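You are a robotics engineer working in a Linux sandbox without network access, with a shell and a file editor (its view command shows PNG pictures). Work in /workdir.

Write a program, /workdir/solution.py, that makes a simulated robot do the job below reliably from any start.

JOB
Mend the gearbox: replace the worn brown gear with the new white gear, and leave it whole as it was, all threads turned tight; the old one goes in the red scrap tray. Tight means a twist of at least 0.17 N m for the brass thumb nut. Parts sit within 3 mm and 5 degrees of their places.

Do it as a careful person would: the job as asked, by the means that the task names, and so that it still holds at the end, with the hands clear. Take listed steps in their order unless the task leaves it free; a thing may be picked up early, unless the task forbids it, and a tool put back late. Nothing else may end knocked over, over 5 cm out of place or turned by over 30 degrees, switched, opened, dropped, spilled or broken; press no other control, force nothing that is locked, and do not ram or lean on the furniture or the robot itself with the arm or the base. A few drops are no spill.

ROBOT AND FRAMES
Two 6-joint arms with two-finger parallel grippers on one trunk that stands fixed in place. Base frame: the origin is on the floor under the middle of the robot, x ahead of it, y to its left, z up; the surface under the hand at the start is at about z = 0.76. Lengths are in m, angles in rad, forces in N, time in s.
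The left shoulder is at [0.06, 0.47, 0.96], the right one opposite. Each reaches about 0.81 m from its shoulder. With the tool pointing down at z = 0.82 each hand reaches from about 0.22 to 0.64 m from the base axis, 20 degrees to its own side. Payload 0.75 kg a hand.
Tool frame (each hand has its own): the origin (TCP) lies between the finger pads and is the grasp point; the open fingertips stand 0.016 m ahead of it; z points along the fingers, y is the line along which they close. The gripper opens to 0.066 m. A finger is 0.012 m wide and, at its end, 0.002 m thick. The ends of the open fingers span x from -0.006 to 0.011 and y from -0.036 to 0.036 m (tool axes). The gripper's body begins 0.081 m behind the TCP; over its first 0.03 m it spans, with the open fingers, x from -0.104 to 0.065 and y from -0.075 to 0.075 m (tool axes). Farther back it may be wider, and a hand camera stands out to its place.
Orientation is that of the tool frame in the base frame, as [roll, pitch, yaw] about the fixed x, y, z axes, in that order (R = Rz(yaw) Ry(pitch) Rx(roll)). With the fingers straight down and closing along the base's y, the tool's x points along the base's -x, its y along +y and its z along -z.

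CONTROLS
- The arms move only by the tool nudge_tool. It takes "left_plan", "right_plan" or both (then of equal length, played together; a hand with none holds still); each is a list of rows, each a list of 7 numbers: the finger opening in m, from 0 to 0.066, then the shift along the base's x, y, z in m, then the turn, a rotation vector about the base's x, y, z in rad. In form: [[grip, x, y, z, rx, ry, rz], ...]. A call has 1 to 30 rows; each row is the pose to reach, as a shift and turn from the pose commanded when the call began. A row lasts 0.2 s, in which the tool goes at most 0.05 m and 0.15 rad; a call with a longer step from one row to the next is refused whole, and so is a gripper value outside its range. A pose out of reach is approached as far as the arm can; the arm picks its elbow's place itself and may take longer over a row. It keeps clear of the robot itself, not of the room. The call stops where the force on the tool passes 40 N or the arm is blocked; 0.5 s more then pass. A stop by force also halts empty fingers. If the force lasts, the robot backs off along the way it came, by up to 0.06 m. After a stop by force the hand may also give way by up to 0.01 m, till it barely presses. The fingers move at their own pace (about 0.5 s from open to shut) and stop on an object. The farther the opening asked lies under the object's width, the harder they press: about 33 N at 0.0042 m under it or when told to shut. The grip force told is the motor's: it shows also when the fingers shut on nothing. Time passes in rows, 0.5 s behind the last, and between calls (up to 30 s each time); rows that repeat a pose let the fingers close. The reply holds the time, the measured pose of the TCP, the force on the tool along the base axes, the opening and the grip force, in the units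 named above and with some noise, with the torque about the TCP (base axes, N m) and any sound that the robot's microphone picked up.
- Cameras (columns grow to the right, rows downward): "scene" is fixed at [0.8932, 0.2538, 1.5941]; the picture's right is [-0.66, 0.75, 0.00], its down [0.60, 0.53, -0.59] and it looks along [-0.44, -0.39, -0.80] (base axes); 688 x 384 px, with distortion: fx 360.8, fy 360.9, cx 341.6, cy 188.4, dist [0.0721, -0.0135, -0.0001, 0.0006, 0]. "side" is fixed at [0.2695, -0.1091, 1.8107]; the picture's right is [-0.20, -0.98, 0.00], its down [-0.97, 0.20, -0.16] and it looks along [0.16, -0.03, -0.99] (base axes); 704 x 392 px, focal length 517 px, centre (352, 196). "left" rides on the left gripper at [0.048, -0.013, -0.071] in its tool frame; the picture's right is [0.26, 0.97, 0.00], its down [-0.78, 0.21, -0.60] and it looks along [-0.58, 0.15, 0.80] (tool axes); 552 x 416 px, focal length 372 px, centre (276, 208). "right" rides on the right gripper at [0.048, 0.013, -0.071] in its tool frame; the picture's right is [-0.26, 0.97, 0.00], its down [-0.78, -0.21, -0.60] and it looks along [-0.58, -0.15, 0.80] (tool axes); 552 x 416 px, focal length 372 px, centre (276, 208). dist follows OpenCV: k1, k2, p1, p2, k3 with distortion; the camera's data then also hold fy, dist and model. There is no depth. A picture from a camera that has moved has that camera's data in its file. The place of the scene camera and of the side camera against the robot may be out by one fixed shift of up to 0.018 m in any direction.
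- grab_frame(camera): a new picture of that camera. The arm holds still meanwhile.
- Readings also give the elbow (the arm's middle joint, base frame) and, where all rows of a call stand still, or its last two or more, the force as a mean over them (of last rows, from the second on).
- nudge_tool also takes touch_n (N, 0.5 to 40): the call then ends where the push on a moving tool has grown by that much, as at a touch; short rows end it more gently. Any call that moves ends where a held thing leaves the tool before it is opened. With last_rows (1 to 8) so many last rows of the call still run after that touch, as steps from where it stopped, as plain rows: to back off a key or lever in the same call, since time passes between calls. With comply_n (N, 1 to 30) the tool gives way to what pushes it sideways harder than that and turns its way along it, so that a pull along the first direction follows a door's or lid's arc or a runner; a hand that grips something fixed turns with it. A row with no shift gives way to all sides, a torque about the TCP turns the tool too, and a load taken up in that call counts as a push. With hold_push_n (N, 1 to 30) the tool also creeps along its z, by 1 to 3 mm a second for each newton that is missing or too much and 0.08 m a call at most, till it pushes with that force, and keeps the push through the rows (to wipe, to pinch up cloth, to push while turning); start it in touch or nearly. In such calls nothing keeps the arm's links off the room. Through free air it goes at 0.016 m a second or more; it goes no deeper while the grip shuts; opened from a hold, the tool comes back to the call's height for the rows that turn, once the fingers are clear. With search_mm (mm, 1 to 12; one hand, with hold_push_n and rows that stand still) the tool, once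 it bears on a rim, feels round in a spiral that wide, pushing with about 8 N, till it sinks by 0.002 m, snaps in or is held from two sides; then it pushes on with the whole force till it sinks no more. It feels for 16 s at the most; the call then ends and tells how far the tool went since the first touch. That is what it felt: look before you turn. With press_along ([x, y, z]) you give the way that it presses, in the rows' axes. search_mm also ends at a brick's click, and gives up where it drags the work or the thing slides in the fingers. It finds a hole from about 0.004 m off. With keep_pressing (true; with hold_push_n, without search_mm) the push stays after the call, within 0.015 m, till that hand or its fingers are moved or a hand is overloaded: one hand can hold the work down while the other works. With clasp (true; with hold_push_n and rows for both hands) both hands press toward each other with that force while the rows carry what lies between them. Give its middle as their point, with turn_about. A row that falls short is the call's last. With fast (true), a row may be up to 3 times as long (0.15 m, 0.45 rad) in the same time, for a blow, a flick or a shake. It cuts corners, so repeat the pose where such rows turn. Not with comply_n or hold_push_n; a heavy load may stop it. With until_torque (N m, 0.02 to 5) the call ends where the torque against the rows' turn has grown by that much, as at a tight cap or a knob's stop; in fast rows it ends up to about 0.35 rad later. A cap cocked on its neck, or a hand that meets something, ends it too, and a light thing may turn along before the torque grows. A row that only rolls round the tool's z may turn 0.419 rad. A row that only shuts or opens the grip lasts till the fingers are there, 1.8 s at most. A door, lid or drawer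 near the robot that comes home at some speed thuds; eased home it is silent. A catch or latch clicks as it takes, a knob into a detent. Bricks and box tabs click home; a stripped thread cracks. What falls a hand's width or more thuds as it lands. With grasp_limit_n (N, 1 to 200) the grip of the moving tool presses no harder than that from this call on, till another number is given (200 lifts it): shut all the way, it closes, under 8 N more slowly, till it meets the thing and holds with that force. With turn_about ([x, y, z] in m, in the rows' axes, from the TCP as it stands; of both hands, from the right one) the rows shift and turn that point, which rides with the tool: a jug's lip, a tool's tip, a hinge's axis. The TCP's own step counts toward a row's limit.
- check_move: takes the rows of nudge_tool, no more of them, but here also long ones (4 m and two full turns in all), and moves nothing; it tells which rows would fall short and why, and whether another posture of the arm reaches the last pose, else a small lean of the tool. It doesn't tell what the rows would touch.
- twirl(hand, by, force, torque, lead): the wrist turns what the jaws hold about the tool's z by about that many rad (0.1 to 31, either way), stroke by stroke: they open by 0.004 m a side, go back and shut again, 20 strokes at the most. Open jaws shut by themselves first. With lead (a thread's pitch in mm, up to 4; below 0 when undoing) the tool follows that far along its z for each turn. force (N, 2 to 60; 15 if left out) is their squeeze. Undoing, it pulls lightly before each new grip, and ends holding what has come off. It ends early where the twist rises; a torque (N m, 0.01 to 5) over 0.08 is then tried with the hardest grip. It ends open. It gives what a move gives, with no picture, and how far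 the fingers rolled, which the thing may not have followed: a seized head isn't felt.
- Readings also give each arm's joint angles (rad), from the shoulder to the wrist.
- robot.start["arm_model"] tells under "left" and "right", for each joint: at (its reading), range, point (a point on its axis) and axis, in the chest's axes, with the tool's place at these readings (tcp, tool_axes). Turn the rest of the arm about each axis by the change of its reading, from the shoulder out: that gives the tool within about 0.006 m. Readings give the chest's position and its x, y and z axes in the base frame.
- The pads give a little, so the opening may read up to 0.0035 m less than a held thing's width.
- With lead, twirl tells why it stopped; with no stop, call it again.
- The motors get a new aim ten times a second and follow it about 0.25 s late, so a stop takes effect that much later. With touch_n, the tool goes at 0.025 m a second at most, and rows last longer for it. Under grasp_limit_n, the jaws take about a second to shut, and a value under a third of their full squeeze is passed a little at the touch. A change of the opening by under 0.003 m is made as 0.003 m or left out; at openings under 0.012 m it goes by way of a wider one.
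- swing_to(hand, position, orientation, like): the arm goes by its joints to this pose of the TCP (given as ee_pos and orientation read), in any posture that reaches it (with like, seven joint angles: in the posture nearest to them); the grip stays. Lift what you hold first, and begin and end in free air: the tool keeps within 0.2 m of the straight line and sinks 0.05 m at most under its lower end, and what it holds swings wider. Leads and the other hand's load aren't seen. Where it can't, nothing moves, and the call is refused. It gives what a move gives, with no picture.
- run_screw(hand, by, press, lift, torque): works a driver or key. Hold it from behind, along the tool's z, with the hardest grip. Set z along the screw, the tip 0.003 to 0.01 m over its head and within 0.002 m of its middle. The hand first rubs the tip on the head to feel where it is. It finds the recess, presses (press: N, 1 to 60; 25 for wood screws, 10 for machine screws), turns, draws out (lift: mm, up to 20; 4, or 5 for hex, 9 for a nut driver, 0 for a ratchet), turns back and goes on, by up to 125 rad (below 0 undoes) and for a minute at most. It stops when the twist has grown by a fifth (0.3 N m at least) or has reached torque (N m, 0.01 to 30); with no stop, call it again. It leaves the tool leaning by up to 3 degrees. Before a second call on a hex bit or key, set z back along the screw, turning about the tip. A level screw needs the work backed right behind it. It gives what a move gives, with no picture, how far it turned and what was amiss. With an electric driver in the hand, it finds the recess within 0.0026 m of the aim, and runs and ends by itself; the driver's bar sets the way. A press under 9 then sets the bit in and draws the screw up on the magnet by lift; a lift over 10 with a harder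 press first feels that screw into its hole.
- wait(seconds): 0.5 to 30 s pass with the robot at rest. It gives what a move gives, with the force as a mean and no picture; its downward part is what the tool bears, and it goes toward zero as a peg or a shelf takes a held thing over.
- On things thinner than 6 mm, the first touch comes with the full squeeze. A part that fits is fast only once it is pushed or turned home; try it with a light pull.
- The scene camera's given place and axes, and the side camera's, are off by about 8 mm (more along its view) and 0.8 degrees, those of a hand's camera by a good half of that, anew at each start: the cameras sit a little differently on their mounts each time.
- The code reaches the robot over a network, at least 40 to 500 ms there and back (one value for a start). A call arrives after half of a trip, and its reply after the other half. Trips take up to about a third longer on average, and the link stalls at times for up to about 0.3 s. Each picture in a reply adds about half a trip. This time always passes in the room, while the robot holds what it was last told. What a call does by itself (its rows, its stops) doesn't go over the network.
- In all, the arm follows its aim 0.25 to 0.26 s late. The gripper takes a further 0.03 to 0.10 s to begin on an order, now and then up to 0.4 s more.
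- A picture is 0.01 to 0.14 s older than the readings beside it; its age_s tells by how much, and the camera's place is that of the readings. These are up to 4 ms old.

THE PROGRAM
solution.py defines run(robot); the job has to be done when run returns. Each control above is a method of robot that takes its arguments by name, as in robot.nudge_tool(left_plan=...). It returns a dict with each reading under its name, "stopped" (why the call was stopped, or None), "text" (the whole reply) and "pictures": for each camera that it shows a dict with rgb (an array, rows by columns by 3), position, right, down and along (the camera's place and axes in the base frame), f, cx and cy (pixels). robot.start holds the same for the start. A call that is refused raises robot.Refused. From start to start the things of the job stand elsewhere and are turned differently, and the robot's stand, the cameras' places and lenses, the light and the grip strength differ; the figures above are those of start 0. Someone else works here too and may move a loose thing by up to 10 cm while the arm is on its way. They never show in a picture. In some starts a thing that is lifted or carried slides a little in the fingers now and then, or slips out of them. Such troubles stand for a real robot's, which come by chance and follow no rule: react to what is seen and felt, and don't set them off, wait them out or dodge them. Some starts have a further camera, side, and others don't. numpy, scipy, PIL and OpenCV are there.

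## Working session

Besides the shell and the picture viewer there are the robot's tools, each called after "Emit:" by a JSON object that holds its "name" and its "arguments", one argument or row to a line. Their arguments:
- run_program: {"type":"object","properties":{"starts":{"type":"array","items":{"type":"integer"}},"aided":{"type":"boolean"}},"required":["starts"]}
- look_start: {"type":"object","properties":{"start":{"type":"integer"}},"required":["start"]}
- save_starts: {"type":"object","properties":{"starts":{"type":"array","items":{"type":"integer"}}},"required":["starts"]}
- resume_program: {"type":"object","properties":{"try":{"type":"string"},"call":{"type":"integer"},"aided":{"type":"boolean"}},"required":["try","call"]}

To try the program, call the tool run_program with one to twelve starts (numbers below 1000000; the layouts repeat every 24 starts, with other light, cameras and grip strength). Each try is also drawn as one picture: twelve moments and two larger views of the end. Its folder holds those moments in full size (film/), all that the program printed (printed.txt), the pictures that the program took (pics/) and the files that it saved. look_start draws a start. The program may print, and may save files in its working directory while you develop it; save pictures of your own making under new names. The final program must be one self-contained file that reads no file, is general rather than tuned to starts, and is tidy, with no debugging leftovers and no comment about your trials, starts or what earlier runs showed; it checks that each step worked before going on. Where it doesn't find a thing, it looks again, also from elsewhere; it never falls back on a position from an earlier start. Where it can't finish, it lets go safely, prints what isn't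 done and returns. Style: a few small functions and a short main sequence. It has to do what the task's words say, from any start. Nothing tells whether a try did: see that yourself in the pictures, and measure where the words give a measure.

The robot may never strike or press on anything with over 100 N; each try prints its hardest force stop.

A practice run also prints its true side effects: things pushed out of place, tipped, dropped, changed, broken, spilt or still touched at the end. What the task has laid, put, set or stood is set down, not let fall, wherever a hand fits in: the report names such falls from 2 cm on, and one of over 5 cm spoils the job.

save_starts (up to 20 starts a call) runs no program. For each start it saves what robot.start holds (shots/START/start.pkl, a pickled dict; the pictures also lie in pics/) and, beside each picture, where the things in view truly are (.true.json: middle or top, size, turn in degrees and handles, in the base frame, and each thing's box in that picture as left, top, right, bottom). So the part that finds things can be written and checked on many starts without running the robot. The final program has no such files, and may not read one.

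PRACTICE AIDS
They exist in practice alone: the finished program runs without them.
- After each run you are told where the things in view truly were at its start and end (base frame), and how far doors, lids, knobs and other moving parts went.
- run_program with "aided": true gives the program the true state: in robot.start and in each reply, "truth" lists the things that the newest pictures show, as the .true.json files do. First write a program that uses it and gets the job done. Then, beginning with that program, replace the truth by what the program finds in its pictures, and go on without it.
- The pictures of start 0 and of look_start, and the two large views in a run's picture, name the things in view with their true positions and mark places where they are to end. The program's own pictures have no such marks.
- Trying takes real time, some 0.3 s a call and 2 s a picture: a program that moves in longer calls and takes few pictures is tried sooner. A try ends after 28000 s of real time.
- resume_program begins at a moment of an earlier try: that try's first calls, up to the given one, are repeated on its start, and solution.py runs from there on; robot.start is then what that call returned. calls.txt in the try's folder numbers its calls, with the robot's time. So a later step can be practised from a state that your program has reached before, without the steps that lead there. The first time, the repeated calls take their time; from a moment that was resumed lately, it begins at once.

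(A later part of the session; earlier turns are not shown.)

```bash
cd /workdir && wc -l src/* && cat src/e_job.py
```

```text
  221 src/a_geometry.py
  159 src/b_view.py
  241 src/c_hand.py
  363 src/d_find.py
  599 src/e_job.py
  135 src/z_dev.py
 1718 total


# ---------------------------------------------------------------- the job

SWEEP = 5.39  # the longest roll of the wrist
TIGHT = 0.17
ON_PIN = np.array([1 * MM, 1 * MM, 5 * MM, 0.003, 0.003, 0.05])
HELD = np.array([2 * MM] * 3 + [0.004, 0.004, 0.05])
BODY = np.array([(x, y, -81) for x in (-104, 65) for y in (-75, 75)] + [(65, 0, -62)]) * MM  # the gripper's corners
SLIDES = np.array([shift(x * MM, 0, z * MM) for x in range(-12, 13) for z in range(-12, 19)])


class Job:
    """The steps of the repair. One hand does the work; the other only brings things within its reach."""

    def __init__(self, robot):
        self.hands = [Hand(robot, "right"), Hand(robot, "left")]
        self.hands[0].other, self.hands[1].other = self.hands[::-1]
        self.box = Gearbox()
        self.chart = self.tray = None
        self.refused, self.setbacks = robot.Refused, 0
        self.blocked, self.tried = [], []  # places where nothing could be set down, and grips that failed

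    @property
    def hand(self):
        return self.hands[0]

    def prepare(self):
        """Finds the gearbox, gives the work to the nearer hand and charts the table."""
        for hand in self.hands:
            hand.swing(hand.facing((0.3, 0.52 * hand.sign, 1.03)))
            hand.mount = hand.find_fingers(hand.look())[0]
        find_gearbox(self.hands, self.box)
        self.hands.sort(key=lambda hand: self.farthest_nut(hand, self.box.pose))
        calibrate(self.hand, self.box)
        self.chart = survey(self.hand, self.box)
        self.tray = red_square(self.chart, self.chart.wood())
        if self.tray is None:
            self.tray = find_tray(self.hand, self.box, self.chart.wood(), apply(self.box.pose, (0.12, -0.15, -0.086)))

    # ------------------------------------------------------------ choosing places and grips

    def farthest_nut(self, hand, frame):
        return max(hand.radius(apply(frame, (nut.x, 0, 0))) for nut in self.box.nuts)

    def effort(self, hand, target):
        """How awkward a pose of the tool is, and whether the gripper's body comes near anything."""
        ridge = apply(inv(target), self.box.ridge())
        body = (ridge[:, 2] < -0.07) & (abs(ridge[:, 0] + 0.02) < 0.1) & (abs(ridge[:, 1]) < 0.09)
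        x, y, z = untwist(inv(hand.facing(target[:3, 3])) @ target)[3:]
        lean = np.pi - tilt(target)
        return (40 * max(0, hand.stretch(target) - 0.545) + 0.15 * abs(z) + 0.5 * lean + 5 * body.any()
                + 200 * max(0, TABLE + 0.03 - apply(target, BODY)[:, 2].min())
                + 6 * max(0, lean - 0.4) * (hand is not self.hand))

    def attitude(self, part):
        """The roll and the least lean with which the hand can move a part all along its pin."""
        top = self.box.on_pin(part, 0.02 if part.shape is NUT else 0.038)
        roll = wrap(heading(self.hand.facing(top[:3, 3]) @ DOWN) - heading(top))
        if part.shape is not NUT:
            roll = np.pi * (abs(roll) > np.pi / 2)  # the jaws go across the gearbox
        return roll, min(np.arange(-0.5, 0.01, 0.01),
                         key=lambda lean: 100 * max(0, self.hand.stretch(top @ part.grasp(roll, lean)) - REACH) - lean)

    def tool_on(self, part, z):
        """The tool's pose that grips a part at this height on its pin."""
        return self.box.on_pin(part, z) @ part.grasp(*self.attitude(part))

    def laying(self, hand, part, hold, place):
        """The easiest pose of the tool that sets a part down as nearly upright as may be, after its cost."""
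        pitch = np.arctan2(hold[int(endwise(hold)), 2], -hold[2, 2])
        targets = []
        for give in {0.0} if abs(pitch) < 0.5 else {pitch - lean for lean in np.arange(-0.8, 0.81, 0.08)} | {0.0}:
            frame = inv(hold) @ (turn(x=give) if endwise(hold) else turn(y=-give))
            middle = apply(frame @ hold, (0, 0, part.top / 2))
            low = min(part.bottom(frame @ hold), lowest_tip(frame, hand.width) + 0.5 * MM)
            if frame[2, 2] < -0.68:
                targets += [shift(*place) @ turn(z=a) @ shift(*-middle[:2], -low) @ frame for a in ROUND]
        return hand.easiest(targets, lambda target: self.effort(hand, target) + 3 * tilt(target @ hold))

    def pains(self, hand, part):
        """A cost for poses of the tool: the effort, and how much of the open fingers would touch other things."""
        solids = self.box.solids() + [planes @ inv(other.pose) for other in self.box.loose(part)
                                      for planes in other.shape.solids]
        solids += [prism(circle(14), 0, 25) @ shift(*-self.tray[:2] - np.array(wall) * MM, -TABLE) for wall in circle(60)]
        points = finger_points(part.opening, np.linspace(FINGER[1], FINGER[2], 14), 5).reshape(-1, 3)

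        def cost(target):
            near = np.c_[apply(target, points), np.ones(len(points))]
            touches = sum((near @ planes.T < 4 * MM).all(1).sum() for planes in solids)
            failures = sum(norm(gap(target, tried) / ([0.03] * 3 + [0.3] * 3)) < 1 for tried in self.tried)
            return self.effort(hand, target) + 0.5 * np.sqrt(touches) + 0.08 * touches + 2 * failures

        return cost

    def off_limits(self, points, margin):
        """Which places are on or beside the plate or the tray."""
        local = apply(inv(self.box.pose), points)[..., :2] / MM
        return ((abs(local - [77, 16]) < np.array([153, 60]) + margin / MM).all(-1)
                | (norm(points[..., :2] - self.tray[:2], axis=-1) < 0.065 + margin))

    def in_the_open(self, place):
        """Whether a place is known to be clear of tall things other than the gearbox."""
        return self.off_limits(place, 0.02) or self.chart.bare()[self.chart.cell(around(place, 0.03))].sum() > 2

    def free_spot(self, part, helper=None):
        """A bare place on the table where a part can be set down and picked up again."""
        points, hand = self.chart.points, self.hand
        mask = self.chart.bare() & ~self.off_limits(points, 0.005)
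        for other in self.box.loose(part):
            mask &= norm(points[..., :2] - other.pose[:2, 3], axis=-1) > (0.07 if other.shape is COVER else 0.025)
        for place in self.blocked:
            mask &= norm(points[..., :2] - place[:2], axis=-1) > 0.03
        spare = self.chart.room(mask) - (0.07 if part.shape is COVER else 0.025)
        ridge = norm(points[..., None, :2] - self.box.ridge()[:, :2], axis=-1).min(-1)
        cost = (30 * np.maximum(0, 0.008 - spare) - 3 * np.minimum(spare, 0.03) + 5 * np.maximum(0, 0.15 - ridge)
                + 10 * np.maximum(0, abs(hand.radius(points) - 0.39) - 0.13) + 0.3 * ridge)
        if helper:
            cost += 4 * np.maximum(0, helper.radius(points) - 0.54)
        return points.reshape(-1, 3)[cost.argmin()]

    # ------------------------------------------------------------ looking

    def inspect(self, unsure=None):
        """Makes sure where the gearbox is, from well above it."""
        hand, box = self.hand, self.box
        hand.opening = 0.066
        view = hand.look_at(box.pose[:3, 3], 0.2)
        found, share = view.track(box.shape(unsure), box.pose, UPRIGHT, 80)
        if share > (0.45 if norm(gap(box.pose, found)[:3]) < 5 * MM else 0.58):
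            box.stand_at(found)
        else:
            find_gearbox([hand], box, [box.pose[:3, 3]])

    def sighted(self, view, unsure=None):
        if not sight(view, self.box, unsure):
            raise Setback("the gearbox is not where it was")
        return self.box.pose

    def check_hold(self, hand, view):
        """Measures how the held part sits in the fingers, tells whether it could, and screens the part off."""
        def fit(guess):
            frame, score = view.fit(shape, guess, HELD, (4, 3, 2, 2))
            return frame, min(score, view.proof(shape, frame) + 0.33)

        shape, slides = hand.part.shape, SLIDES[SLIDES[:, 2, 3] <= hand.part.top - hand.part.floor]
        found, share = fit(hand.tool @ hand.hold)
        merit = share + 0.06
        for angle in sorted(np.arange(-13, 14) * 0.06, key=abs) if share < 0.8 else ():
            if abs(angle) > 0.37 and share > 0.55:
                break
            guesses = hand.tool @ slides @ shift(z=0.012) @ turn(y=angle) @ shift(z=-0.012) @ hand.hold
            other = fit(view.choose(shape, guesses)[0])
            if other[1] - 0.3 * min(abs(angle), 0.4) > merit:
                (found, share), merit = other, other[1] - 0.3 * min(abs(angle), 0.4)
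        if share > 0.45:
            hand.hold = inv(hand.tool) @ found
        local = inv(hand.mount) @ hand.hold
        view.blinds = view.blinds + [planes @ inv(local) - [0, 0, 0, 2.5 * MM] for planes in shape.solids]
        return share > 0.45

    def on_its_pin(self, part, view, heights):
        """Looks for a part on its pin near these heights, and notes how high it is."""
        sight(view, self.box, part)
        seat = self.box.on_pin(part, 0)
        slack = ON_PIN * [2, 1, 1, 1, 10, 1] if part.shape is COVER else ON_PIN
        found, share = view.match(part.shape, [seat @ shift(z=z) for z in heights], 4, slack)
        place = apply(inv(seat), found[:3, 3])
        log("   ON PIN", part.name, place / MM, "%.2f tilt %.1f" % (share, np.degrees(tilt(found))))
        if share < (0.6 if part.shape is COVER else 0.5) or norm(place[:2]) > 3 * MM:
            return False
        part.z = apply(inv(seat) @ found, part.foot)[2]
        return True

    def locate(self, part):
        """Finds out where a part has got to."""
        hand = self.hand
        if part.fitted:
            part.pose = self.box.on_pin(part, part.z)
        part.fitted = True
        with suppress(Setback):  # a fallen cover may hide the gearbox
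            self.inspect(part)
        hand.travel(shift(z=0.07 if part.shape is COVER else 0.03) @ self.tool_on(part, 0.02))
        part.fitted = self.on_its_pin(part, hand.look(), np.arange(part.seat, part.tip, 3 * MM))
        if not part.fitted:
            self.stage(part)

    def search(self, part):
        """Looks for a loose part, first where it was last seen, and makes sure of it from nearer."""
        places = [] if part.pose is None else around(at_height(part.pose, TABLE)[:3, 3], 0.1)
        places += sorted(((x, y + (0.08 * row + 0.05 * self.setbacks) % 0.16, TABLE)
                          for row, x in enumerate((0.3, 0.42, 0.54)) for y in np.arange(-0.72, 0.6, 0.16)),
                         key=lambda place: norm(place - apply(self.box.pose, (-0.22, -0.08, 0))))
        for place in places:
            hand = nearest(self.hands, place) if self.hand.radius(place) > 0.6 else self.hand
            hand.opening, pains = 0.066, self.pains(hand, part)
            first, share = spot_part(hand.look_at(place, 0.27), self.box, part)
            if share > 0.52 or share > 0.4 and self.in_the_open(first[:3, 3]):
                distance = min((0.15, 0.2, 0.25)[part.shape is COVER:],
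                               key=lambda far: 10 * far + pains(hand.viewpoint(first[:3, 3], far - 0.02)))
                hand.opening = part.opening
                found, again = spot_part(hand.look_at(first[:3, 3], distance), self.box, part)
                if again > max(0.38, 0.88 - share) and norm(found[:2, 3] - first[:2, 3]) < 0.04:
                    part.pose = found
                    return
        raise Setback(f"the {part.name} can't be found")

    # ------------------------------------------------------------ taking and laying down

    def close_in(self, hand, part, measure, target):
        """Brings the open fingers around a part; measure(view) gives the pose wanted."""
        hand.opening = part.opening
        hand.travel(target @ shift(z=-0.05))
        self.descend(hand, part, measure, target)

    def descend(self, hand, part, measure, target):
        hover = shift(z=-0.022)
        if part.shape is NUT and part.fitted:
            hand.swing(target @ shift(z=-0.05))
        target = hand.servo(measure(hand.look()) @ hover, lambda: measure(hand.look()) @ hover, 1.5 * MM, 3 * MM)
        target = target @ inv(hover)
        for leeway in np.array([2, 3, 4]) * MM:
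            hand.line(target)
            miss = gap(hand.tool, target)
            if norm(miss[:2]) < leeway + 1 * MM and -leeway < miss[2] < leeway + 1.5 * MM:
                return
            if miss[2] < -8 * MM:
                break
        raise Setback(f"the fingers don't get around the {part.name}")

    def seize(self, hand, part, found):
        """Shuts the fingers, which sets the part square between them."""
        hand.grip(0)
        hold = inv(hand.tool) @ found
        if not -3 * MM < hand.width - (part.top if endwise(hold) else part.width) < (0.024 if part.tumbled else 3 * MM):
            raise Setback(f"the fingers missed the {part.name}")
        square = np.cross(hold[:3, 2], hold[:3, 2] * ([0, 1, 0] if endwise(hold) else [1, 0, 1]))
        hold[:3, :3] = turn(*square)[:3, :3] @ hold[:3, :3]
        hold[1, 3] = -hold[1, 2] * part.top / 2
        hand.part, hand.hold = part, hold
        self.check_hold(hand, hand.look())

    def let_go(self, hand):
        part, part.pose = hand.part, hand.tool @ hand.hold
        hand.part = None
        hand.grip(min(0.066, part.opening + (0 if part.fitted else 0.01)))
        return part

    def pick(self, hand, part, target, slack):
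        def measure(view):
            found, share = view.track(part.shape, part.pose, slack, 50)
            if share < 0.45:
                raise Setback(f"the {part.name} is not where it was")
            part.pose = level(found) if slack is UPRIGHT else found
            spin = 0 if part.shape is COVER else heading(inv(planned) @ part.pose)
            return part.pose @ turn(z=-spin) @ inv(planned) @ target

        planned = part.pose
        self.tried.append(target)
        self.close_in(hand, part, measure, target)
        self.seize(hand, part, part.pose)
        self.tried.pop()
        unhook = part.pose[:2, 2] * 0.01 * (part.shape is COVER)
        hand.line(shift(*unhook, 0.02) @ hand.tool)

    def set_down(self, hand, place):
        """Lowers the held part until it bears on something, lets it go, and tells whether it stands upright."""
        part = hand.part
        place = place + [0, 0, self.box.height - BOX_TOP if hand is self.hand else 8 * MM]
        hand.travel(shift(z=0.028) @ self.laying(hand, part, hand.hold, place)[1])
        self.check_hold(hand, hand.look())
        target = self.laying(hand, part, hand.hold, place)[1]
        hand.line(target)
        hand.press(1, 5)
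        part.hindered = not part.hindered and hand.tool[2, 3] > target[2, 3] + 0.009
        if part.hindered:  # if it happens twice running, the part rather hangs lower than it seems
            self.blocked.append(place)
            raise Setback(f"something is in the {part.name}'s way")
        self.let_go(hand)
        if endwise(hand.hold):  # the part leans on the lower finger till the hand stands straight
            hand.line(level(hand.tool @ DOWN) @ DOWN)
        hand.line(hand.tool @ shift(z=-0.04))
        found, share = hand.look().track(part.shape, level(part.pose))
        upright = share > 0.45 and tilt(part.pose) < 0.15
        part.pose = level(found if upright else part.pose)
        return upright

    def handy(self, part):
        place = part.pose[:3, 3]
        return tilt(part.pose) < 0.15 and self.hand.radius(place) < 0.535 and not self.off_limits(place, 0.012)

    def stage(self, part):
        """Finds a loose part and moves it, in several goes if it has tumbled, till it stands handy."""
        for _ in range(6):
            self.search(part)
            if self.handy(part):
                return
            options = []
            for hand in self.hands:
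                spot, pains = self.free_spot(part, None if hand is self.hand else hand), self.pains(hand, part)
                for lean in np.arange(-3.1, 3.11, 0.1) if part.tumbled else np.arange(-0.6, 0.61, 0.15):
                    if part.grips(lean):
                        cost, target = hand.easiest(part.grips(lean), pains)
                        end = self.laying(hand, part, inv(target) @ part.pose, spot)[0]
                        options.append((cost + end + abs(lean) * (not part.tumbled), hand, target, spot))
            cost, hand, target, spot = min(options, key=lambda option: option[0], default=(np.inf, None, None, None))
            log("   PLAN %.2f" % cost, hand and hand.side, "tilt %.0f" % np.degrees(tilt(part.pose)), hand and np.degrees(np.pi - tilt(target)), hand and np.degrees(hand.inverse(target)))
            if cost > 16:
                raise Setback(f"the fingers can't get at the {part.name}")
            self.pick(hand, part, target, FREE)
            if self.set_down(hand, spot) and self.handy(part):
                return
        raise Setback(f"the {part.name} doesn't stand up")

    def fetch(self, part):
        """Gets a part into the working hand, from the gearbox or from the table."""
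        if part.fitted:
            self.unscrew(part) if part.shape is NUT else self.pull_off(part)
            return
        roll, lean = self.attitude(part)
        deeper = shift(z=-2.5 * MM * (part.shape is NUT))
        targets = [part.pose @ deeper @ part.grasp(a, lean) for a in ([roll] if part.shape is COVER else ROUND)]
        self.pick(self.hand, part, self.hand.easiest(targets, self.pains(self.hand, part))[1], UPRIGHT)

    # ------------------------------------------------------------ taking apart

    def close_in_on_pin(self, part):
        def measure(view):
            self.sighted(view, None if part.z == part.seat else part)
            return self.tool_on(part, part.z)

        self.inspect(part)
        self.close_in(self.hand, part, measure, self.tool_on(part, part.z))

    def pull_off(self, part):
        hand = self.hand
        self.close_in_on_pin(part)
        self.seize(hand, part, self.box.on_pin(part, part.z))
        part.fitted, part.pose = False, self.box.on_pin(part, part.z)
        for _ in range(3):
            hand.line(self.over_pin(part, 0.038))
            if self.height(part) > 0.033:
                return
        raise Setback(f"the {part.name} doesn't come off")

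    def centre_on(self, nut, roll):
        """Measures a nut's height, rolls the open fingers about it and brings them back if they have strayed."""
        def measure(view):
            if not self.on_its_pin(nut, view, nut.z + np.array([0, -1.5, 1.5]) * MM):
                raise Setback("the thumb nut is not on its stud")
            return self.tool_on(nut, nut.z)

        hand = self.hand
        hand.grip(nut.opening)
        sunk = gap(hand.tool, self.tool_on(nut, nut.z))[2]
        if sunk > 4.5 * MM:
            hand.line(shift(z=sunk) @ hand.tool)
        for _ in range(3):
            if hand.axis is not None:
                hand.relax()
                hand.roll_to(0)
                target = measure(hand.look()) @ turn(z=roll)
                hand.roll_to(roll)
                for _ in range(3):
                    miss = gap(hand.tool, target)
                    log("   NUT %.2f" % (nut.z / MM), miss[:3] / MM, np.degrees(miss[3:]))
                    if norm(miss[:2]) < 3 * MM and abs(miss[2]) < 3 * MM:
                        return
                    if norm(miss[:2]) > 7 * MM:
                        break
                    hand.line(target)
                    hand.relax()
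            hand.line(shift(z=0.025) @ hand.tool)
            self.descend(hand, nut, measure, self.tool_on(nut, nut.z))
        raise Setback("the fingers don't get around the thumb nut")

    def stroke(self, angle, squeeze, pace=0.415, **options):
        """Grips and turns; tells whether the twist ended the turn."""
        hand, rows = self.hand, self.hand.rolling(angle, pace)
        stop = hand.send([STILL] + rows + rows[-1:] * 2, [0] * (len(rows) + 3), grasp_limit_n=squeeze, **options)
        return "torque grew" in (stop or "")

    def unscrew(self, nut):
        self.close_in_on_pin(nut)
        self.centre_on(nut, 0.55)
        self.stroke(-1.1, 200, 0.2)
        for _ in range(14):
            self.centre_on(nut, SWEEP / 2)
            self.stroke(-SWEEP, 15)
            if nut.z > 4.8 * MM and self.lift_nut(nut):
                return
        raise Setback("the thumb nut doesn't come off")

    def lift_nut(self, nut):
        """Tries with a light pull whether the gripped nut is free, and takes it off if so."""
        hand, start = self.hand, self.hand.tool
        hand.grip(0)
        for rise in (0.008, 0.014):
            hand.line(shift(z=rise) @ start)
            if hand.tool[2, 3] < start[2, 3] + rise - 0.004:
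                return False
        self.seize(hand, nut, hand.tool @ inv(start) @ self.box.on_pin(nut, 6.4 * MM))
        nut.fitted, nut.pose = False, level(hand.tool @ hand.hold)
        return True

    def take_off(self, part):
        if part.fitted:
            self.fetch(part)
            self.set_down(self.hand, self.free_spot(part))

    def in_tray(self, part):
        self.hand.opening = 0.066
        self.tray = find_tray(self.hand, self.box, self.chart.wood(), self.tray)
        return not part.fitted and norm(part.pose[:2, 3] - self.tray[:2]) < 0.04

    def scrap(self, part):
        if not self.in_tray(part):
            self.fetch(part)
            self.set_down(self.hand, np.r_[self.tray[:2], TABLE + 0.004])
            if not self.in_tray(part):
                raise Setback("the worn gear is not in the tray")

    # ------------------------------------------------------------ putting together

    def over_pin(self, part, z):
        """The tool's pose that has the held part on its pin's axis, at a height in the gearbox."""
        frame, hold = self.box.on_pin(part, z), self.hand.hold
        if part.shape is not COVER:
            frame = frame @ turn(z=heading(self.tool_on(part, z)) - heading(frame @ inv(hold)))
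        return frame @ inv(hold)

    def height(self, part):
        return apply(inv(self.box.pose) @ self.hand.tool @ self.hand.hold, part.foot)[2]

    def thread_on(self, part):
        """Gets the held part's bore over the tip of its pin."""
        hand, hover = self.hand, part.tip + 3.5 * MM

        def measure():
            view = hand.look()
            if not self.check_hold(hand, view) or apply(hand.hold, (0, 0, part.top))[2] > 11.5 * MM:
                raise Setback(f"the {part.name} sits badly in the fingers")
            if part.shape is not COVER:
                self.sighted(view)
            return self.over_pin(part, hover)

        hand.travel(hand.raised(self.over_pin(part, 0.05)))
        for _ in range(3):
            hand.settle(shift(z=0.012) @ measure())
            hand.servo(measure(), measure, 0.6 * MM, 1.5 * MM, again=True)
            hand.line(self.over_pin(part, part.tip - 7 * MM), step=0.002)
            if self.height(part) > part.tip - 2.5 * MM:
                hand.send([STILL] * 2, hold_push_n=5, search_mm=5)
            off = norm(gap(hand.tool, self.over_pin(part, 0))[:2])
            if self.height(part) < part.tip - 2.5 * MM and off < 3 * MM:
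                return
            hand.line(self.over_pin(part, part.tip + 0.018))
        raise Setback(f"the {part.name} doesn't go on")

    def press_home(self, part):
        """Lowers the held part onto its seat. A gear is turned a little till its teeth mesh, and
        the cover is drawn away from the motor, whose sleeve would catch its rim."""
        for k, wiggle in enumerate((0, 0.06, -0.06, 0.12)):
            target = self.over_pin(part, part.seat - 2 * MM)
            if part.shape is COVER:
                seat = self.box.on_pin(part, part.seat)
                target = seat @ shift(-(2 + k) * MM) @ turn(y=0.015 * (1 + k % 2)) @ inv(seat) @ target
                self.hand.line(shift(z=0.014) @ target)
            self.hand.line(target @ turn(z=0 if part.shape is COVER else wiggle))
            if self.height(part) < part.seat + (4.5 if part.shape is KNOB else 2) * MM:
                return
        raise Setback(f"the {part.name} doesn't go home")

    def snapped(self):
        return "snap" in self.hand.heard.rpartition("pop")[2]

    def snap_on(self):
        for force in (22, 26, 30):
            if not self.snapped():
                self.hand.press(force, 10)
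                self.hand.press(1, 6)
        if not self.snapped():
            raise Setback("the knob doesn't snap on")

    def screw_on(self, nut):
        for strokes in range(14):
            self.centre_on(nut, -SWEEP / 2)
            if nut.z < 2.4 * MM:
                return self.tighten(nut)
            push = dict(hold_push_n=2, press_along=[0, 0, -1]) if strokes > 2 and nut.z > 5.2 * MM else {}
            self.stroke(SWEEP, 15, **push)
        raise Setback("the thumb nut doesn't run down")

    def tighten(self, nut):
        """Turns with the hardest grip until more than a tight nut's twist has stopped the wrist twice, then nips up.
        Leaning jaws wedge on the nut as they roll past zero, so the later strokes end short of that."""
        stops = 0
        for _ in range(24):
            start, end, pace, torque = ((-1.3, 1.3, 0.1, 1.15), (-1.1, -0.1, 0.05, 1.15), (-0.45, -0.1, 0.04, 1.7))[stops]
            self.centre_on(nut, start)
            stopped = self.stroke(end - start, 200, pace, until_torque=torque * TIGHT)
            log("   TIGHTEN", stops, stopped, "%.2f" % (self.hand.roll - start))
            if stops == 2:
                return self.hand.grip(nut.opening)
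            stops += stopped
        raise Setback("the thumb nut doesn't get tight")

    def put_on(self, part):
        hand = self.hand
        if part.fitted:
            self.close_in_on_pin(part)
            if part.shape is not NUT:
                self.seize(hand, part, self.box.on_pin(part, part.z))
        else:
            if part.shape is COVER:
                hand.travel(hand.raised(self.tool_on(part, 0.03)))
                self.sighted(hand.look())
            self.fetch(part)
            self.thread_on(part)
        if part.shape is not NUT:
            self.press_home(part)
        if part.shape is KNOB:
            self.snap_on()
        part.fitted = True
        if hand.part:
            part.z = self.height(part)
            self.let_go(hand)
        if part.shape is NUT:
            self.screw_on(part)
        hand.line(shift(z=0.04) @ hand.tool)
        if not self.on_its_pin(part, hand.look(), [part.seat]) or part.z > part.seat + (3.5 if part.shape is GEAR else 2.4) * MM:
            raise Setback(f"the {part.name} is not in its place")
        part.z = part.seat

    def withdraw(self):
        for hand in self.hands:
            hand.rest()

    # ------------------------------------------------------------ when things go wrong

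    def free_hands(self):
        """Lays down what the hands hold and takes them up from the work."""
        for hand in self.hands:
            if hand.part:
                try:
                    hand.send([STILL])
                    hand.line(shift(z=0.02) @ hand.tool)
                    hand.line(hand.raised(hand.tool))
                except Setback:  # it has slipped out, or is caught on something
                    self.let_go(hand)
            if hand.part:
                hand.part.fitted = False
                self.set_down(hand, self.free_spot(hand.part, None if hand is self.hand else hand))
            elif not hand.resting:
                hand.grip(min(0.066, max(0.036, hand.width + 0.01)))
                hand.line(hand.tool @ shift(z=-0.04))

    def attempt(self, step, *parts):
        """Does a step; after a setback it clears up, finds the part anew and has another go."""
        for go in range(6):
            try:
                if go:
                    self.free_hands()
                    for part in parts if step != self.stage else ():
                        self.locate(part)
                return step(*parts)
            except (Setback, self.refused) as trouble:
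                reason, self.setbacks = str(trouble), self.setbacks + 1
                print(f"Setback: {reason}")
        raise Unfinished(reason)

    def give_up(self):
        for step in (self.free_hands, self.withdraw):
            try:
                step()
            except (Setback, self.refused) as trouble:
                print(f"Setback: {trouble}")


def steps(job):
    box = job.box
    off = [box.knob, *box.nuts, box.cover, box.collar]
    return ([(job.prepare,), (job.stage, box.new)]
            + [(job.take_off, part) for part in off] + [(job.scrap, box.worn)]
            + [(job.put_on, part) for part in [box.new] + off[::-1]] + [(job.withdraw,)])


def run(robot):
    job = Job(robot)
    to_do = steps(job)
    try:
        while to_do:
            job.attempt(*to_do[0])
            to_do.pop(0)
        print("The gearbox is mended.")
    except Unfinished as reason:
        names = [" ".join([step.__name__.replace("_", " ")] + [part.name for part in parts]) for step, *parts in to_do]
        print(f"Stopped because {reason}. Not done: {', '.join(names)}.")
        job.give_up()
```

```bash
cd /workdir && cat src/c_hand.py src/z_dev.py build.py
```

```text
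# ---------------------------------------------------------------- arms

WRIST = 0.2  # from the wrist's centre to the tool
REACH = 0.581  # how far from the shoulder the wrist's centre is taken for fine work
PLAY = np.array([0.011, 0.034, 0.03, 0.006, -0.009, 0.012])  # joint travel that overcomes friction
EASE = np.array([0.004, 0, 0, 0.002, 0, 0.004])  # joint travel that stops the creep after a move
JOINTS = np.array([(-3, -1.8, -0.1, -1.4, 0.3, -2.95), (3, 1.2, 3.1, 1.4, 2.1, 2.95)])  # the ranges that are used
STILL = np.zeros(6)


def ramp(start, end, step=0.04, angle=0.13):
    count = int(np.ceil(max(1, norm((end - start)[:3]) / step, norm((end - start)[3:]) / angle)))
    return [start + (end - start) * k / count for k in range(1, count + 1)]


class Hand:
    """One arm with its gripper and camera. Poses are true ones, as far as it is calibrated."""

    def __init__(self, robot, side):
        self.robot, self.side, self.reply = robot, side, robot.start
        self.model = robot.start["arm_model"][side]
        self.chest = shift(*robot.start["chest position"])
        self.shoulder = apply(self.chest, self.model["point"][1])
        self.sign = k = 1 if side == "left" else -1
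        axes = [[0.2561 * k, -0.776, -0.5763], [0.9666, 0.2047 * k, 0.1539 * k], [-0.0014 * k, -0.5965, 0.8026]]
        self.mount = self.drawn_mount = pose(Rotation.from_matrix(axes).as_matrix(), (0.0485, -0.0125 * k, -0.0709))
        self.offsets = np.zeros(6)  # of the joints from their readings
        self.axis = None  # the commanded direction of the fingers, as long as it is known
        self.opening = 0.066
        self.other, self.resting = None, True
        self.part = self.hold = None  # what it holds, and that part's pose in the tool's frame
        self.heard = ""  # all sounds so far

    def reading(self, name):
        return np.array(self.reply[f"{self.side}_{name}"])

    @property
    def joints(self):
        return np.delete(self.reading("joint angles"), 2)

    @property
    def roll(self):
        return -self.sign * (self.joints[5] + self.offsets[5])

    @property
    def width(self):
        return float(self.reading("gripper_width"))

    @property
    def read(self):
        return pose(Rotation.from_euler("xyz", self.reading("orientation")).as_matrix(), self.reading("ee_pos"))

    @property
    def tool(self):
        return self.correction(self.joints, self.offsets) @ self.read

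    def correction(self, joints, offsets):
        return self.forward(joints + offsets)[0] @ inv(self.forward(joints)[0])

    def forward(self, joints):
        """The tool's pose and Jacobian at these joint angles."""
        frame, hinges = self.chest, []
        for k, angle in zip((0, 1, 3, 4, 5, 6), joints):
            axis, point = np.array(self.model["axis"][k]), np.array(self.model["point"][k])
            axis = axis / norm(axis)
            hinges.append((frame[:3, :3] @ axis, apply(frame, point)))
            frame = frame @ shift(*point) @ turn(*axis * (angle - self.model["at"][k])) @ shift(*-point)
        frame = frame @ pose(Rotation.from_matrix(np.array(self.model["tool_axes"]).T).as_matrix(), self.model["tcp"])
        axes, points = np.array(hinges).transpose(1, 0, 2)
        return frame, np.hstack([np.cross(axes, frame[:3, 3] - points), axes]).T

    def inverse(self, target):
        """The joint readings at which the tool has this pose."""
        joints = self.joints
        for _ in range(60):
            frame, slopes = self.forward(joints)
            step = np.linalg.solve(slopes.T @ slopes + 1e-5 * np.eye(6), slopes.T @ gap(frame, target))
            joints = joints + step * min(1, 0.2 / (abs(step).max() + 1e-12))
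            if abs(step).max() < 1e-5:
                break
        return np.r_[joints[:5], wrap(joints[5])] - self.offsets

    def easiest(self, targets, cost):
        """The cheapest of some poses that the joints allow, after its cost."""
        for price, k in sorted((cost(target), k) for k, target in enumerate(targets))[:30]:
            joints = self.inverse(targets[k])
            if (JOINTS[0] < joints).all() and (joints < JOINTS[1]).all():
                return price, targets[k]
        return np.inf, min(targets, key=cost)

    def way_to(self, target):
        return gap(self.read, self.forward(self.inverse(target))[0])

    def radius(self, points):
        return norm(np.asarray(points)[..., :2] - self.shoulder[:2], axis=-1)

    def stretch(self, target):
        return norm(apply(target, (0, 0, -WRIST)) - self.shoulder)

    def facing(self, place):
        """The tool pointing down at a place, with its wrist unrolled."""
        x, y = np.asarray(place)[:2] - self.shoulder[:2]
        return shift(*place) @ turn(z=np.arctan2(y, x)) @ DOWN

    def viewpoint(self, place, distance, roll=0.0, lean=0.0, aside=0.0):
        """A pose within reach from which the camera sees a place between the fingers."""
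        sight = apply(self.mount, np.array([0, -0.25, 1]) * distance)
        for more in np.arange(0, 0.9, 0.05):
            target = self.facing(place) @ turn(-aside, -lean - more) @ turn(z=roll) @ shift(*-sight)
            if self.stretch(target) < 0.57:
                break
        return target

    def send(self, rows, openings=None, **options):
        """Plays rows of shifts and turns and tells why they were stopped, if they were."""
        plan = [[float(opening), *map(float, row)] for opening, row in zip(openings or [self.opening] * 30, rows)]
        self.reply = self.robot.nudge_tool(**{f"{self.side}_plan": plan}, **options)
        self.heard += self.reply.get("heard") or ""
        stop = self.reply["stopped"]
        self.axis = None if stop or self.axis is None else apply(turn(*rows[-1][3:]), self.axis)
        if self.part and (self.width < 8 * MM or "left the tool" in (stop or "")):
            raise Setback(f"the {self.part.name} slipped out of the fingers")
        if "passed its limit" in (stop or "") or "blocked" in (stop or ""):
            raise Setback(f"the {self.side} hand ran into something")
        return stop

    def swing(self, target):
        """Goes by the joints, which also makes the commanded pose a known one."""
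        joints = self.inverse(target)
        frame = self.forward(joints)[0]
        self.reply = self.robot.swing_to(hand=self.side, position=frame[:3, 3].tolist(),
                                         orientation=Rotation.from_matrix(frame[:3, :3]).as_euler("xyz").tolist(),
                                         like=np.insert(joints, 2, 0).tolist())
        self.axis = frame[:3, 2]

    def go(self, *targets, step=0.04, **options):
        """Moves through poses, to within some millimetres."""
        rows = [STILL]
        for target in targets:
            rows += ramp(rows[-1], self.way_to(target), step)
        rows, done, stop = rows[1:] + rows[-1:], STILL, None
        while rows and not stop:
            stop = self.send([gap(twist(done), twist(row)) for row in rows[:30]], **options)
            rows, done = rows[30:], rows[:30][-1]
        return stop

    def raised(self, target):
        """A pose, lifted to a height that clears everything and drawn in to where that can be reached."""
        target = at_height(target, max(CARRY, target[2, 3]))
        if self.part:
            target = shift(z=max(0, CARRY - 0.035 - self.part.bottom(target @ self.hold))) @ target
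        inward = (self.shoulder - target[:3, 3]) * [1, 1, 0]
        return shift(*inward / norm(inward) * max(0, self.stretch(target) - 0.588)) @ target

    def travel(self, target):
        """Moves to a pose by way of a height that clears everything, once the other hand is out of the way."""
        if not self.other.resting:
            self.other.rest()
        self.resting = False
        if abs(self.inverse(target)[5] - self.joints[5]) > 2:
            self.go(self.raised(self.tool))
            self.swing(self.raised(shift(z=0.02) @ self.raised(target)))
            self.go(target)
        else:
            self.go(self.raised(self.tool), self.raised(target), target)
        if norm(gap(self.tool, target)[:3]) > 0.04:
            raise Setback(f"the {self.side} arm doesn't get where it should")

    def slack(self, way):
        """The move that takes up the friction of the three big joints toward the given directions."""
        frame, slopes = self.forward(self.joints)
        torque = -(slopes[:3] + np.cross(slopes[3:].T, -WRIST * frame[:3, 2]).T).T @ self.reading("force")
        lever = self.radius(apply(frame, (0, 0, -WRIST))) / 0.5
        middle, friction = np.array([0, -0.7 * lever, -0.15]), np.array([0.5, 2.1 * lever, 1.2])
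        return slopes[:, :3] @ (friction * (way[:3] - np.clip((torque[:3] - middle) / friction, -2, 2))) * 0.0068

    def relax(self):
        self.send([self.slack(STILL)] * 3)

    def line(self, target, step=0.004):
        """A short straight move that allows for the joints' friction."""
        start = self.slack(np.clip((self.inverse(target) - self.joints) / 0.008, -1, 1))
        end = start + self.way_to(target)
        step = max(step, norm((end - start)[:3]) / 24)
        return self.send(ramp(STILL, start) + ramp(start, end, step) + [end] * 2)

    def press(self, force, rows=3):
        self.send([STILL] * rows, hold_push_n=force, press_along=[0, 0, -1])

    def settle(self, target, again=False):
        """Comes to a pose with every joint moving its usual way, so that friction leaves the same error."""
        slopes = self.forward(self.inverse(target))[1]
        end = self.way_to(target) + (slopes @ EASE if again else self.slack(np.ones(6)))
        back = end - slopes @ PLAY
        self.send(ramp(STILL, back, 0.03) + [back] + ramp(back, end, 0.008) + [end] * 2 + [end - slopes @ EASE] * 2)

    def servo(self, target, measure, sideways, upward, again=False):
        """Settles on a pose, and again for as long as measure() gives one that is too far off."""
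        for k in range(6):
            self.settle(target, again or k > 0)
            target = measure()
            miss = gap(self.tool, target)
            if norm(miss[:2]) < sideways * (1 + k / 4) and abs(miss[2]) < upward * (1 + k / 4):
                break
        return target

    def rolling(self, angle, step=0.415):
        count = int(np.ceil(abs(angle) / step)) or 1
        axis = self.read[:3, 2] if self.axis is None else self.axis
        return [np.r_[0, 0, 0, axis * angle * k / count] for k in range(1, count + 1)]

    def roll_to(self, angle):
        rows = self.rolling(angle - self.roll)
        self.send(rows + rows[-1:])

    def grip(self, opening):
        self.opening = opening
        self.send([STILL] * 2, grasp_limit_n=200)

    def look(self):
        picture = self.robot.grab_frame(camera=self.side)["pictures"][self.side]
        return View(picture, self.tool @ self.mount, [planes @ self.mount for planes in finger_solids(self.width)])

    def look_at(self, place, distance, **attitude):
        self.travel(self.viewpoint(place, distance, **attitude))
        return self.look()

    def find_fingers(self, view):
        """Tells the camera's seat on the gripper from where the fingers show."""
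        blinds, view.blinds = view.blinds, []
        shape, slack = finger_edges(self.width), np.repeat([5 * MM, 0.01], 3)
        guesses = [view.camera @ shift(z=depth * MM) @ inv(self.mount) for depth in range(-15, 16, 3)]
        tool, share = view.fit(shape, view.match(shape, guesses, 40, slack)[0], slack, (2, 2))
        view.blinds = blinds
        return (inv(tool) @ view.camera, view.matches) if share > 0.7 else (self.mount, None)

    def rest(self):
        self.travel(self.facing((0.3, 0.52 * self.sign, 1.03)))
        self.resting = True


# ================= DEV WRAPPER =================
import pickle, time, traceback, sys, base64
np.set_printoptions(precision=2, suppress=True, linewidth=170)
LOG = open('log.txt', 'w', buffering=1)
ST = dict(calls=0, pics=0, t=0.0, job=None, truth=None)
def log(*a): print('[%d p%d t%.0f]' % (ST['calls'], ST['pics'], ST['t']), *a, file=LOG)
_print = print
def print(*a, **k):
    if not k: log(*a)
    _print(*a, **k)
class Spy:
    def __init__(s, robot): s.robot = robot; s.start = robot.start; s.Refused = robot.Refused
    def __getattr__(s, name):
        def call(**kw):
            r = getattr(s.robot, name)(**kw); ST['calls'] += 1; ST['t'] = r.get('time', ST['t'])
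            if name == 'grab_frame': ST['truth'] = r.get('truth')
            if r.get('stopped'): log('      STOP', r['stopped'][:150])
            snd = [l for l in r.get('text', '').split('\n') if 'sound' in l or 'heard' in l]
            if snd: log('      SOUND', snd, [(k, v) for k, v in r.items() if 'heard' in k or 'sound' in k])
            return r
        return call
def state(h):
    job = ST['job']; T = h.tool; inbox = job.box.pose is not None and norm(T[:2, 3] - job.box.pose[:2, 3]) < .075
    L = inv(job.box.pose) @ T if inbox else T
    return '%s %s %s z%s F%s w%.1f' % (h.side[0], 'G' if inbox else 'W', np.round(L[:3, 3] * 1000, 1), np.round(np.degrees(L[:2, 2]), 1), h.reading('force'), h.width * 1000)
def trace(cls, name, show):
    f = getattr(cls, name)
    def g(s, *a, **k):
        r = f(s, *a, **k); m = show(s, r, *a, **k)
        if m: log(m)
        return r
    setattr(cls, name, g)
for n in ('line', 'settle'): trace(Hand, n, lambda s, r, T, *a, n=n, **k: '    %s miss %s %s' % (n, np.round(-gap(s.tool, T)[:3] * 1000, 1), state(s)))
trace(Hand, 'grip', lambda s, r, *a, **k: '    grip ' + state(s) + ' ff %.1f' % s.reading('finger_force'))
trace(Hand, 'send', lambda s, r, *a, **k: k and k != dict(grasp_limit_n=200) and '    send %s %s M%s q6 %.2f' % (k, state(s), s.reading('torque'), s.roll))
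_check = Job.check_hold
def check_hold(s, h, v):
    DEPTH[0] += 1
    try: ok = _check(s, h, v)
    finally: DEPTH[0] -= 1
    b = v.blinds; v.blinds = b[:2]; v.fit(h.part.shape, h.tool @ h.hold, HELD / 10, (2,)); v.blinds = b
    return ok
Job.check_hold = check_hold
trace(Job, 'check_hold', lambda s, r, h, v: '    hold %s tilt %s' % (h.hold[:3, 3] * 1000, np.degrees(h.hold[:2, 2])))
trace(Job, 'free_spot', lambda s, r, part, *a: '  spot %s %s' % (part.name, r * 1000))
_look = Hand.look
def look(s):
    v = _look(s); ST['pics'] += 1; v.number = ST['pics']; v.marks = []
    job = ST['job']
    pickle.dump(dict(rgb=cv2.imencode('.png', v.rgb)[1], f=v.focal, camera=v.camera, tool=s.tool, mount=s.mount, width=s.width, side=s.side, truth=ST['truth'],
                     box=job.box.pose, fitted=[p.fitted for p in job.box.parts], part=s.part and s.part.name, hold=s.hold, call=ST['calls'], reply={k: x for k, x in s.reply.items() if k not in ('pictures', 'text', 'truth')}), open('v%03d.pkl' % v.number, 'wb'))
    return v
Hand.look = look
MOVES = []
_line = Hand.line
def line(s, T, *a, **k):
    d = dict(side=s.side, q0=s.joints, f0=s.reading('force'), m0=s.reading('torque'), want=s.inverse(T), part=s.part and s.part.name, fitted=s.part and s.part.fitted, call=ST['calls'], model=s.model)
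    r = _line(s, T, *a, **k); MOVES.append(dict(d, q1=s.joints, f1=s.reading('force'), m1=s.reading('torque'))); pickle.dump(MOVES, open('moves.pkl', 'wb'))
    return r
Hand.line = line
DEPTH = [0]
def shape_name(shape): return {id(globals()[k]): k for k in ('GEAR', 'COLLAR', 'NUT', 'KNOB', 'COVER')}.get(id(shape), 'box' if shape.posts else 'fingers')
def overlay(v, shape, P, share):
    if not hasattr(v, 'im'): v.im = cv2.resize(v.rgb[:, :, ::-1], None, fx=1.5, fy=1.5, interpolation=cv2.INTER_CUBIC); v.n = 0
    for u in v.edges(shape, inv(v.camera) @ P)[1]: cv2.circle(v.im, tuple((((u + .5) * 1.5 - .5) * 16).astype(int)), 12, (0, 255, 0) if share > .55 else (255, 0, 255), -1, cv2.LINE_AA, 4)
    v.n += 1; cv2.putText(v.im, '%s %.2f' % (shape_name(shape), share), (5, 610 - 22 * v.n), 0, .7, (0, 255, 255), 2); cv2.imwrite('o%03d.jpg' % v.number, v.im)
def outer(name):
    f = getattr(View, name)
    def g(s, shape, *a, **k):
        DEPTH[0] += 1
        try: r = f(s, shape, *a, **k)
        finally: DEPTH[0] -= 1
        if not DEPTH[0]:
            overlay(s, shape, *r); log('      %s %s %.2f at %s tilt %.1f yaw %.1f' % (name, shape_name(shape), r[1], np.round(r[0][:3, 3] * 1000, 1), np.degrees(tilt(r[0])), np.degrees(heading(r[0]))))
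        return r
    setattr(View, name, g)
for n in ('fit', 'match', 'track'): outer(n)
_spot = spot_part
def spot_part(v, box, part):
    DEPTH[0] += 1
    try: r = _spot(v, box, part)
    finally: DEPTH[0] -= 1
    if r[0] is not None: overlay(v, part.shape, *r); log('      spot %s %.2f at %s tilt %.1f' % (part.name, r[1], np.round(r[0][:3, 3] * 1000, 1), np.degrees(tilt(r[0]))))
    return r
_sight = sight
def sight(v, box, unsure=None):
    DEPTH[0] += 1
    try: r = _sight(v, box, unsure)
    finally: DEPTH[0] -= 1
    DEPTH[0] += 1; s = v.fit(box.shape(unsure), box.pose, UPRIGHT * [.01, .01, .01, 1, 1, .01], (2,))[1]; DEPTH[0] -= 1
    overlay(v, box.shape(unsure), box.pose, s); log('      track box %.2f at %s yaw %.1f %s' % (s, np.round(box.pose[:3, 3] * 1000, 1), np.degrees(heading(box.pose)), '' if r else 'UNSURE'))
    return r
_search = Job.search
def search(s, part):
    _search(s, part); log('   FOUND', part.name, part.pose[:3, 3] * 1000, 'tilt %.0f' % np.degrees(tilt(part.pose)), 'G', apply(inv(s.box.pose), part.pose[:3, 3]) * 1000)
Job.search = search
def chart_picture(job):
    c = job.chart
    with np.errstate(all='ignore'): im = np.nan_to_num(np.nanmedian(c.layers, 0)).clip(0, 255).astype(np.uint8)[:, :, ::-1].copy()
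    for b in cv2.findContours(c.bare(), cv2.RETR_LIST, cv2.CHAIN_APPROX_NONE)[0]: im[b[:, 0, 1], b[:, 0, 0]] = (0, 255, 0)
    for P in [job.box.pose]: im[c.cell(apply(P, contour(PLATE, 0)[:, :3]))] = (255, 255, 0)
    for p in [p.pose[:3, 3] for p in job.box.parts if p.pose is not None and not p.fitted] + [job.tray]: cv2.circle(im, tuple(int(k) for k in c.cell(p)[::-1]), 4, (255, 0, 255), 1)
    cv2.imwrite('chart.png', im[::-1, ::-1])
def dump(job, k):
    hs = [(h.robot, h.reply) for h in job.hands]
    def plain(o): return {a: b for a, b in o.__dict__.items() if a not in ('robot', 'reply', 'shape', 'part', 'other')}
    pickle.dump(dict(step=k, calls=ST['calls'], hands=[dict(plain(h), part=h.part and job.box.parts.index(h.part)) for h in job.hands], parts=[plain(p) for p in job.box.parts], box=job.box.pose,
                     job={a: b for a, b in job.__dict__.items() if a not in ('hands', 'box', 'chart', 'refused')}, chart=job.chart and job.chart.layers.astype(np.float16)), open('state%02d.pkl' % k, 'wb'))
def restore(robot, d):
    robot.start = dict(robot.start, arm_model={h['side']: h['model'] for h in d['hands']})
    job = Job(robot); job.hands.sort(key=lambda h: h.side != d['hands'][0]['side'])
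    for p, x in zip(job.box.parts, d['parts']): p.pose, p.fitted, p.z = x['pose'], x['fitted'], x.get('z', p.z)
    for h, x in zip(job.hands, d['hands']): h.__dict__.update(x); h.part = None if x['part'] is None else job.box.parts[x['part']]
    job.box.stand_at(d['box']); job.__dict__.update(d['job'])
    if d['chart'] is not None: job.chart = Chart(); job.chart.layers = d['chart'].astype(np.float32)
    ST['calls'] = d['calls']
    return job
def run(robot):
    import warnings; warnings.simplefilter('ignore'); cv2.setNumThreads(1)
    robot = Spy(robot); t0 = time.time()
    job = restore(robot, RESUME) if RESUME else Job(robot); ST['job'] = job
    try:
        for k, (step, *parts) in enumerate(steps(job)):
            if k < (RESUME['step'] if RESUME else 0): continue
            if k >= LAST: break
            dump(job, k); log('STEP', k, step.__name__, *[p.name for p in parts], 'real %.0f cpu %.0f' % (time.time() - t0, time.process_time()))
            (job.attempt if hasattr(job, 'attempt') else lambda f, *a: f(*a))(step, *parts)
            if job.chart: chart_picture(job)
            if k < 2: log('  offsets', np.degrees(job.hand.offsets), 'mount', job.hand.mount[:3, 3] * 1000, 'box', job.box.pose[:3, 3] * 1000, np.degrees(heading(job.box.pose)), 'tray', job.tray)
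        print('DONE real %.0f' % (time.time() - t0))
    except Exception as e:
        log(traceback.format_exc()); print('FAILED in step', k, repr(e))
        if isinstance(e, Unfinished): job.give_up()
import sys,pickle,base64,zlib,glob,argparse
p=argparse.ArgumentParser(); p.add_argument('--final',action='store_true'); p.add_argument('--resume'); p.add_argument('--last',type=int,default=99); p.add_argument('--extra'); a=p.parse_args()
src=''.join(open(f).read() for f in sorted(glob.glob('src/[a-y]_*.py')))
open('core.py','w').write(src)
if not a.final:
    src+=open('src/z_dev.py').read()+f'\nLAST={a.last}\nRESUME=None\n'
    if a.resume:
        raw=open(a.resume,'rb').read(); print('resume at call',pickle.loads(raw)['calls'])
        src+='import zlib\nRESUME=pickle.loads(zlib.decompress(base64.b64decode(%r)))\n'%base64.b64encode(zlib.compress(raw))
    if a.extra: src+=open(a.extra).read()
open('solution.py','w').write(src)
```

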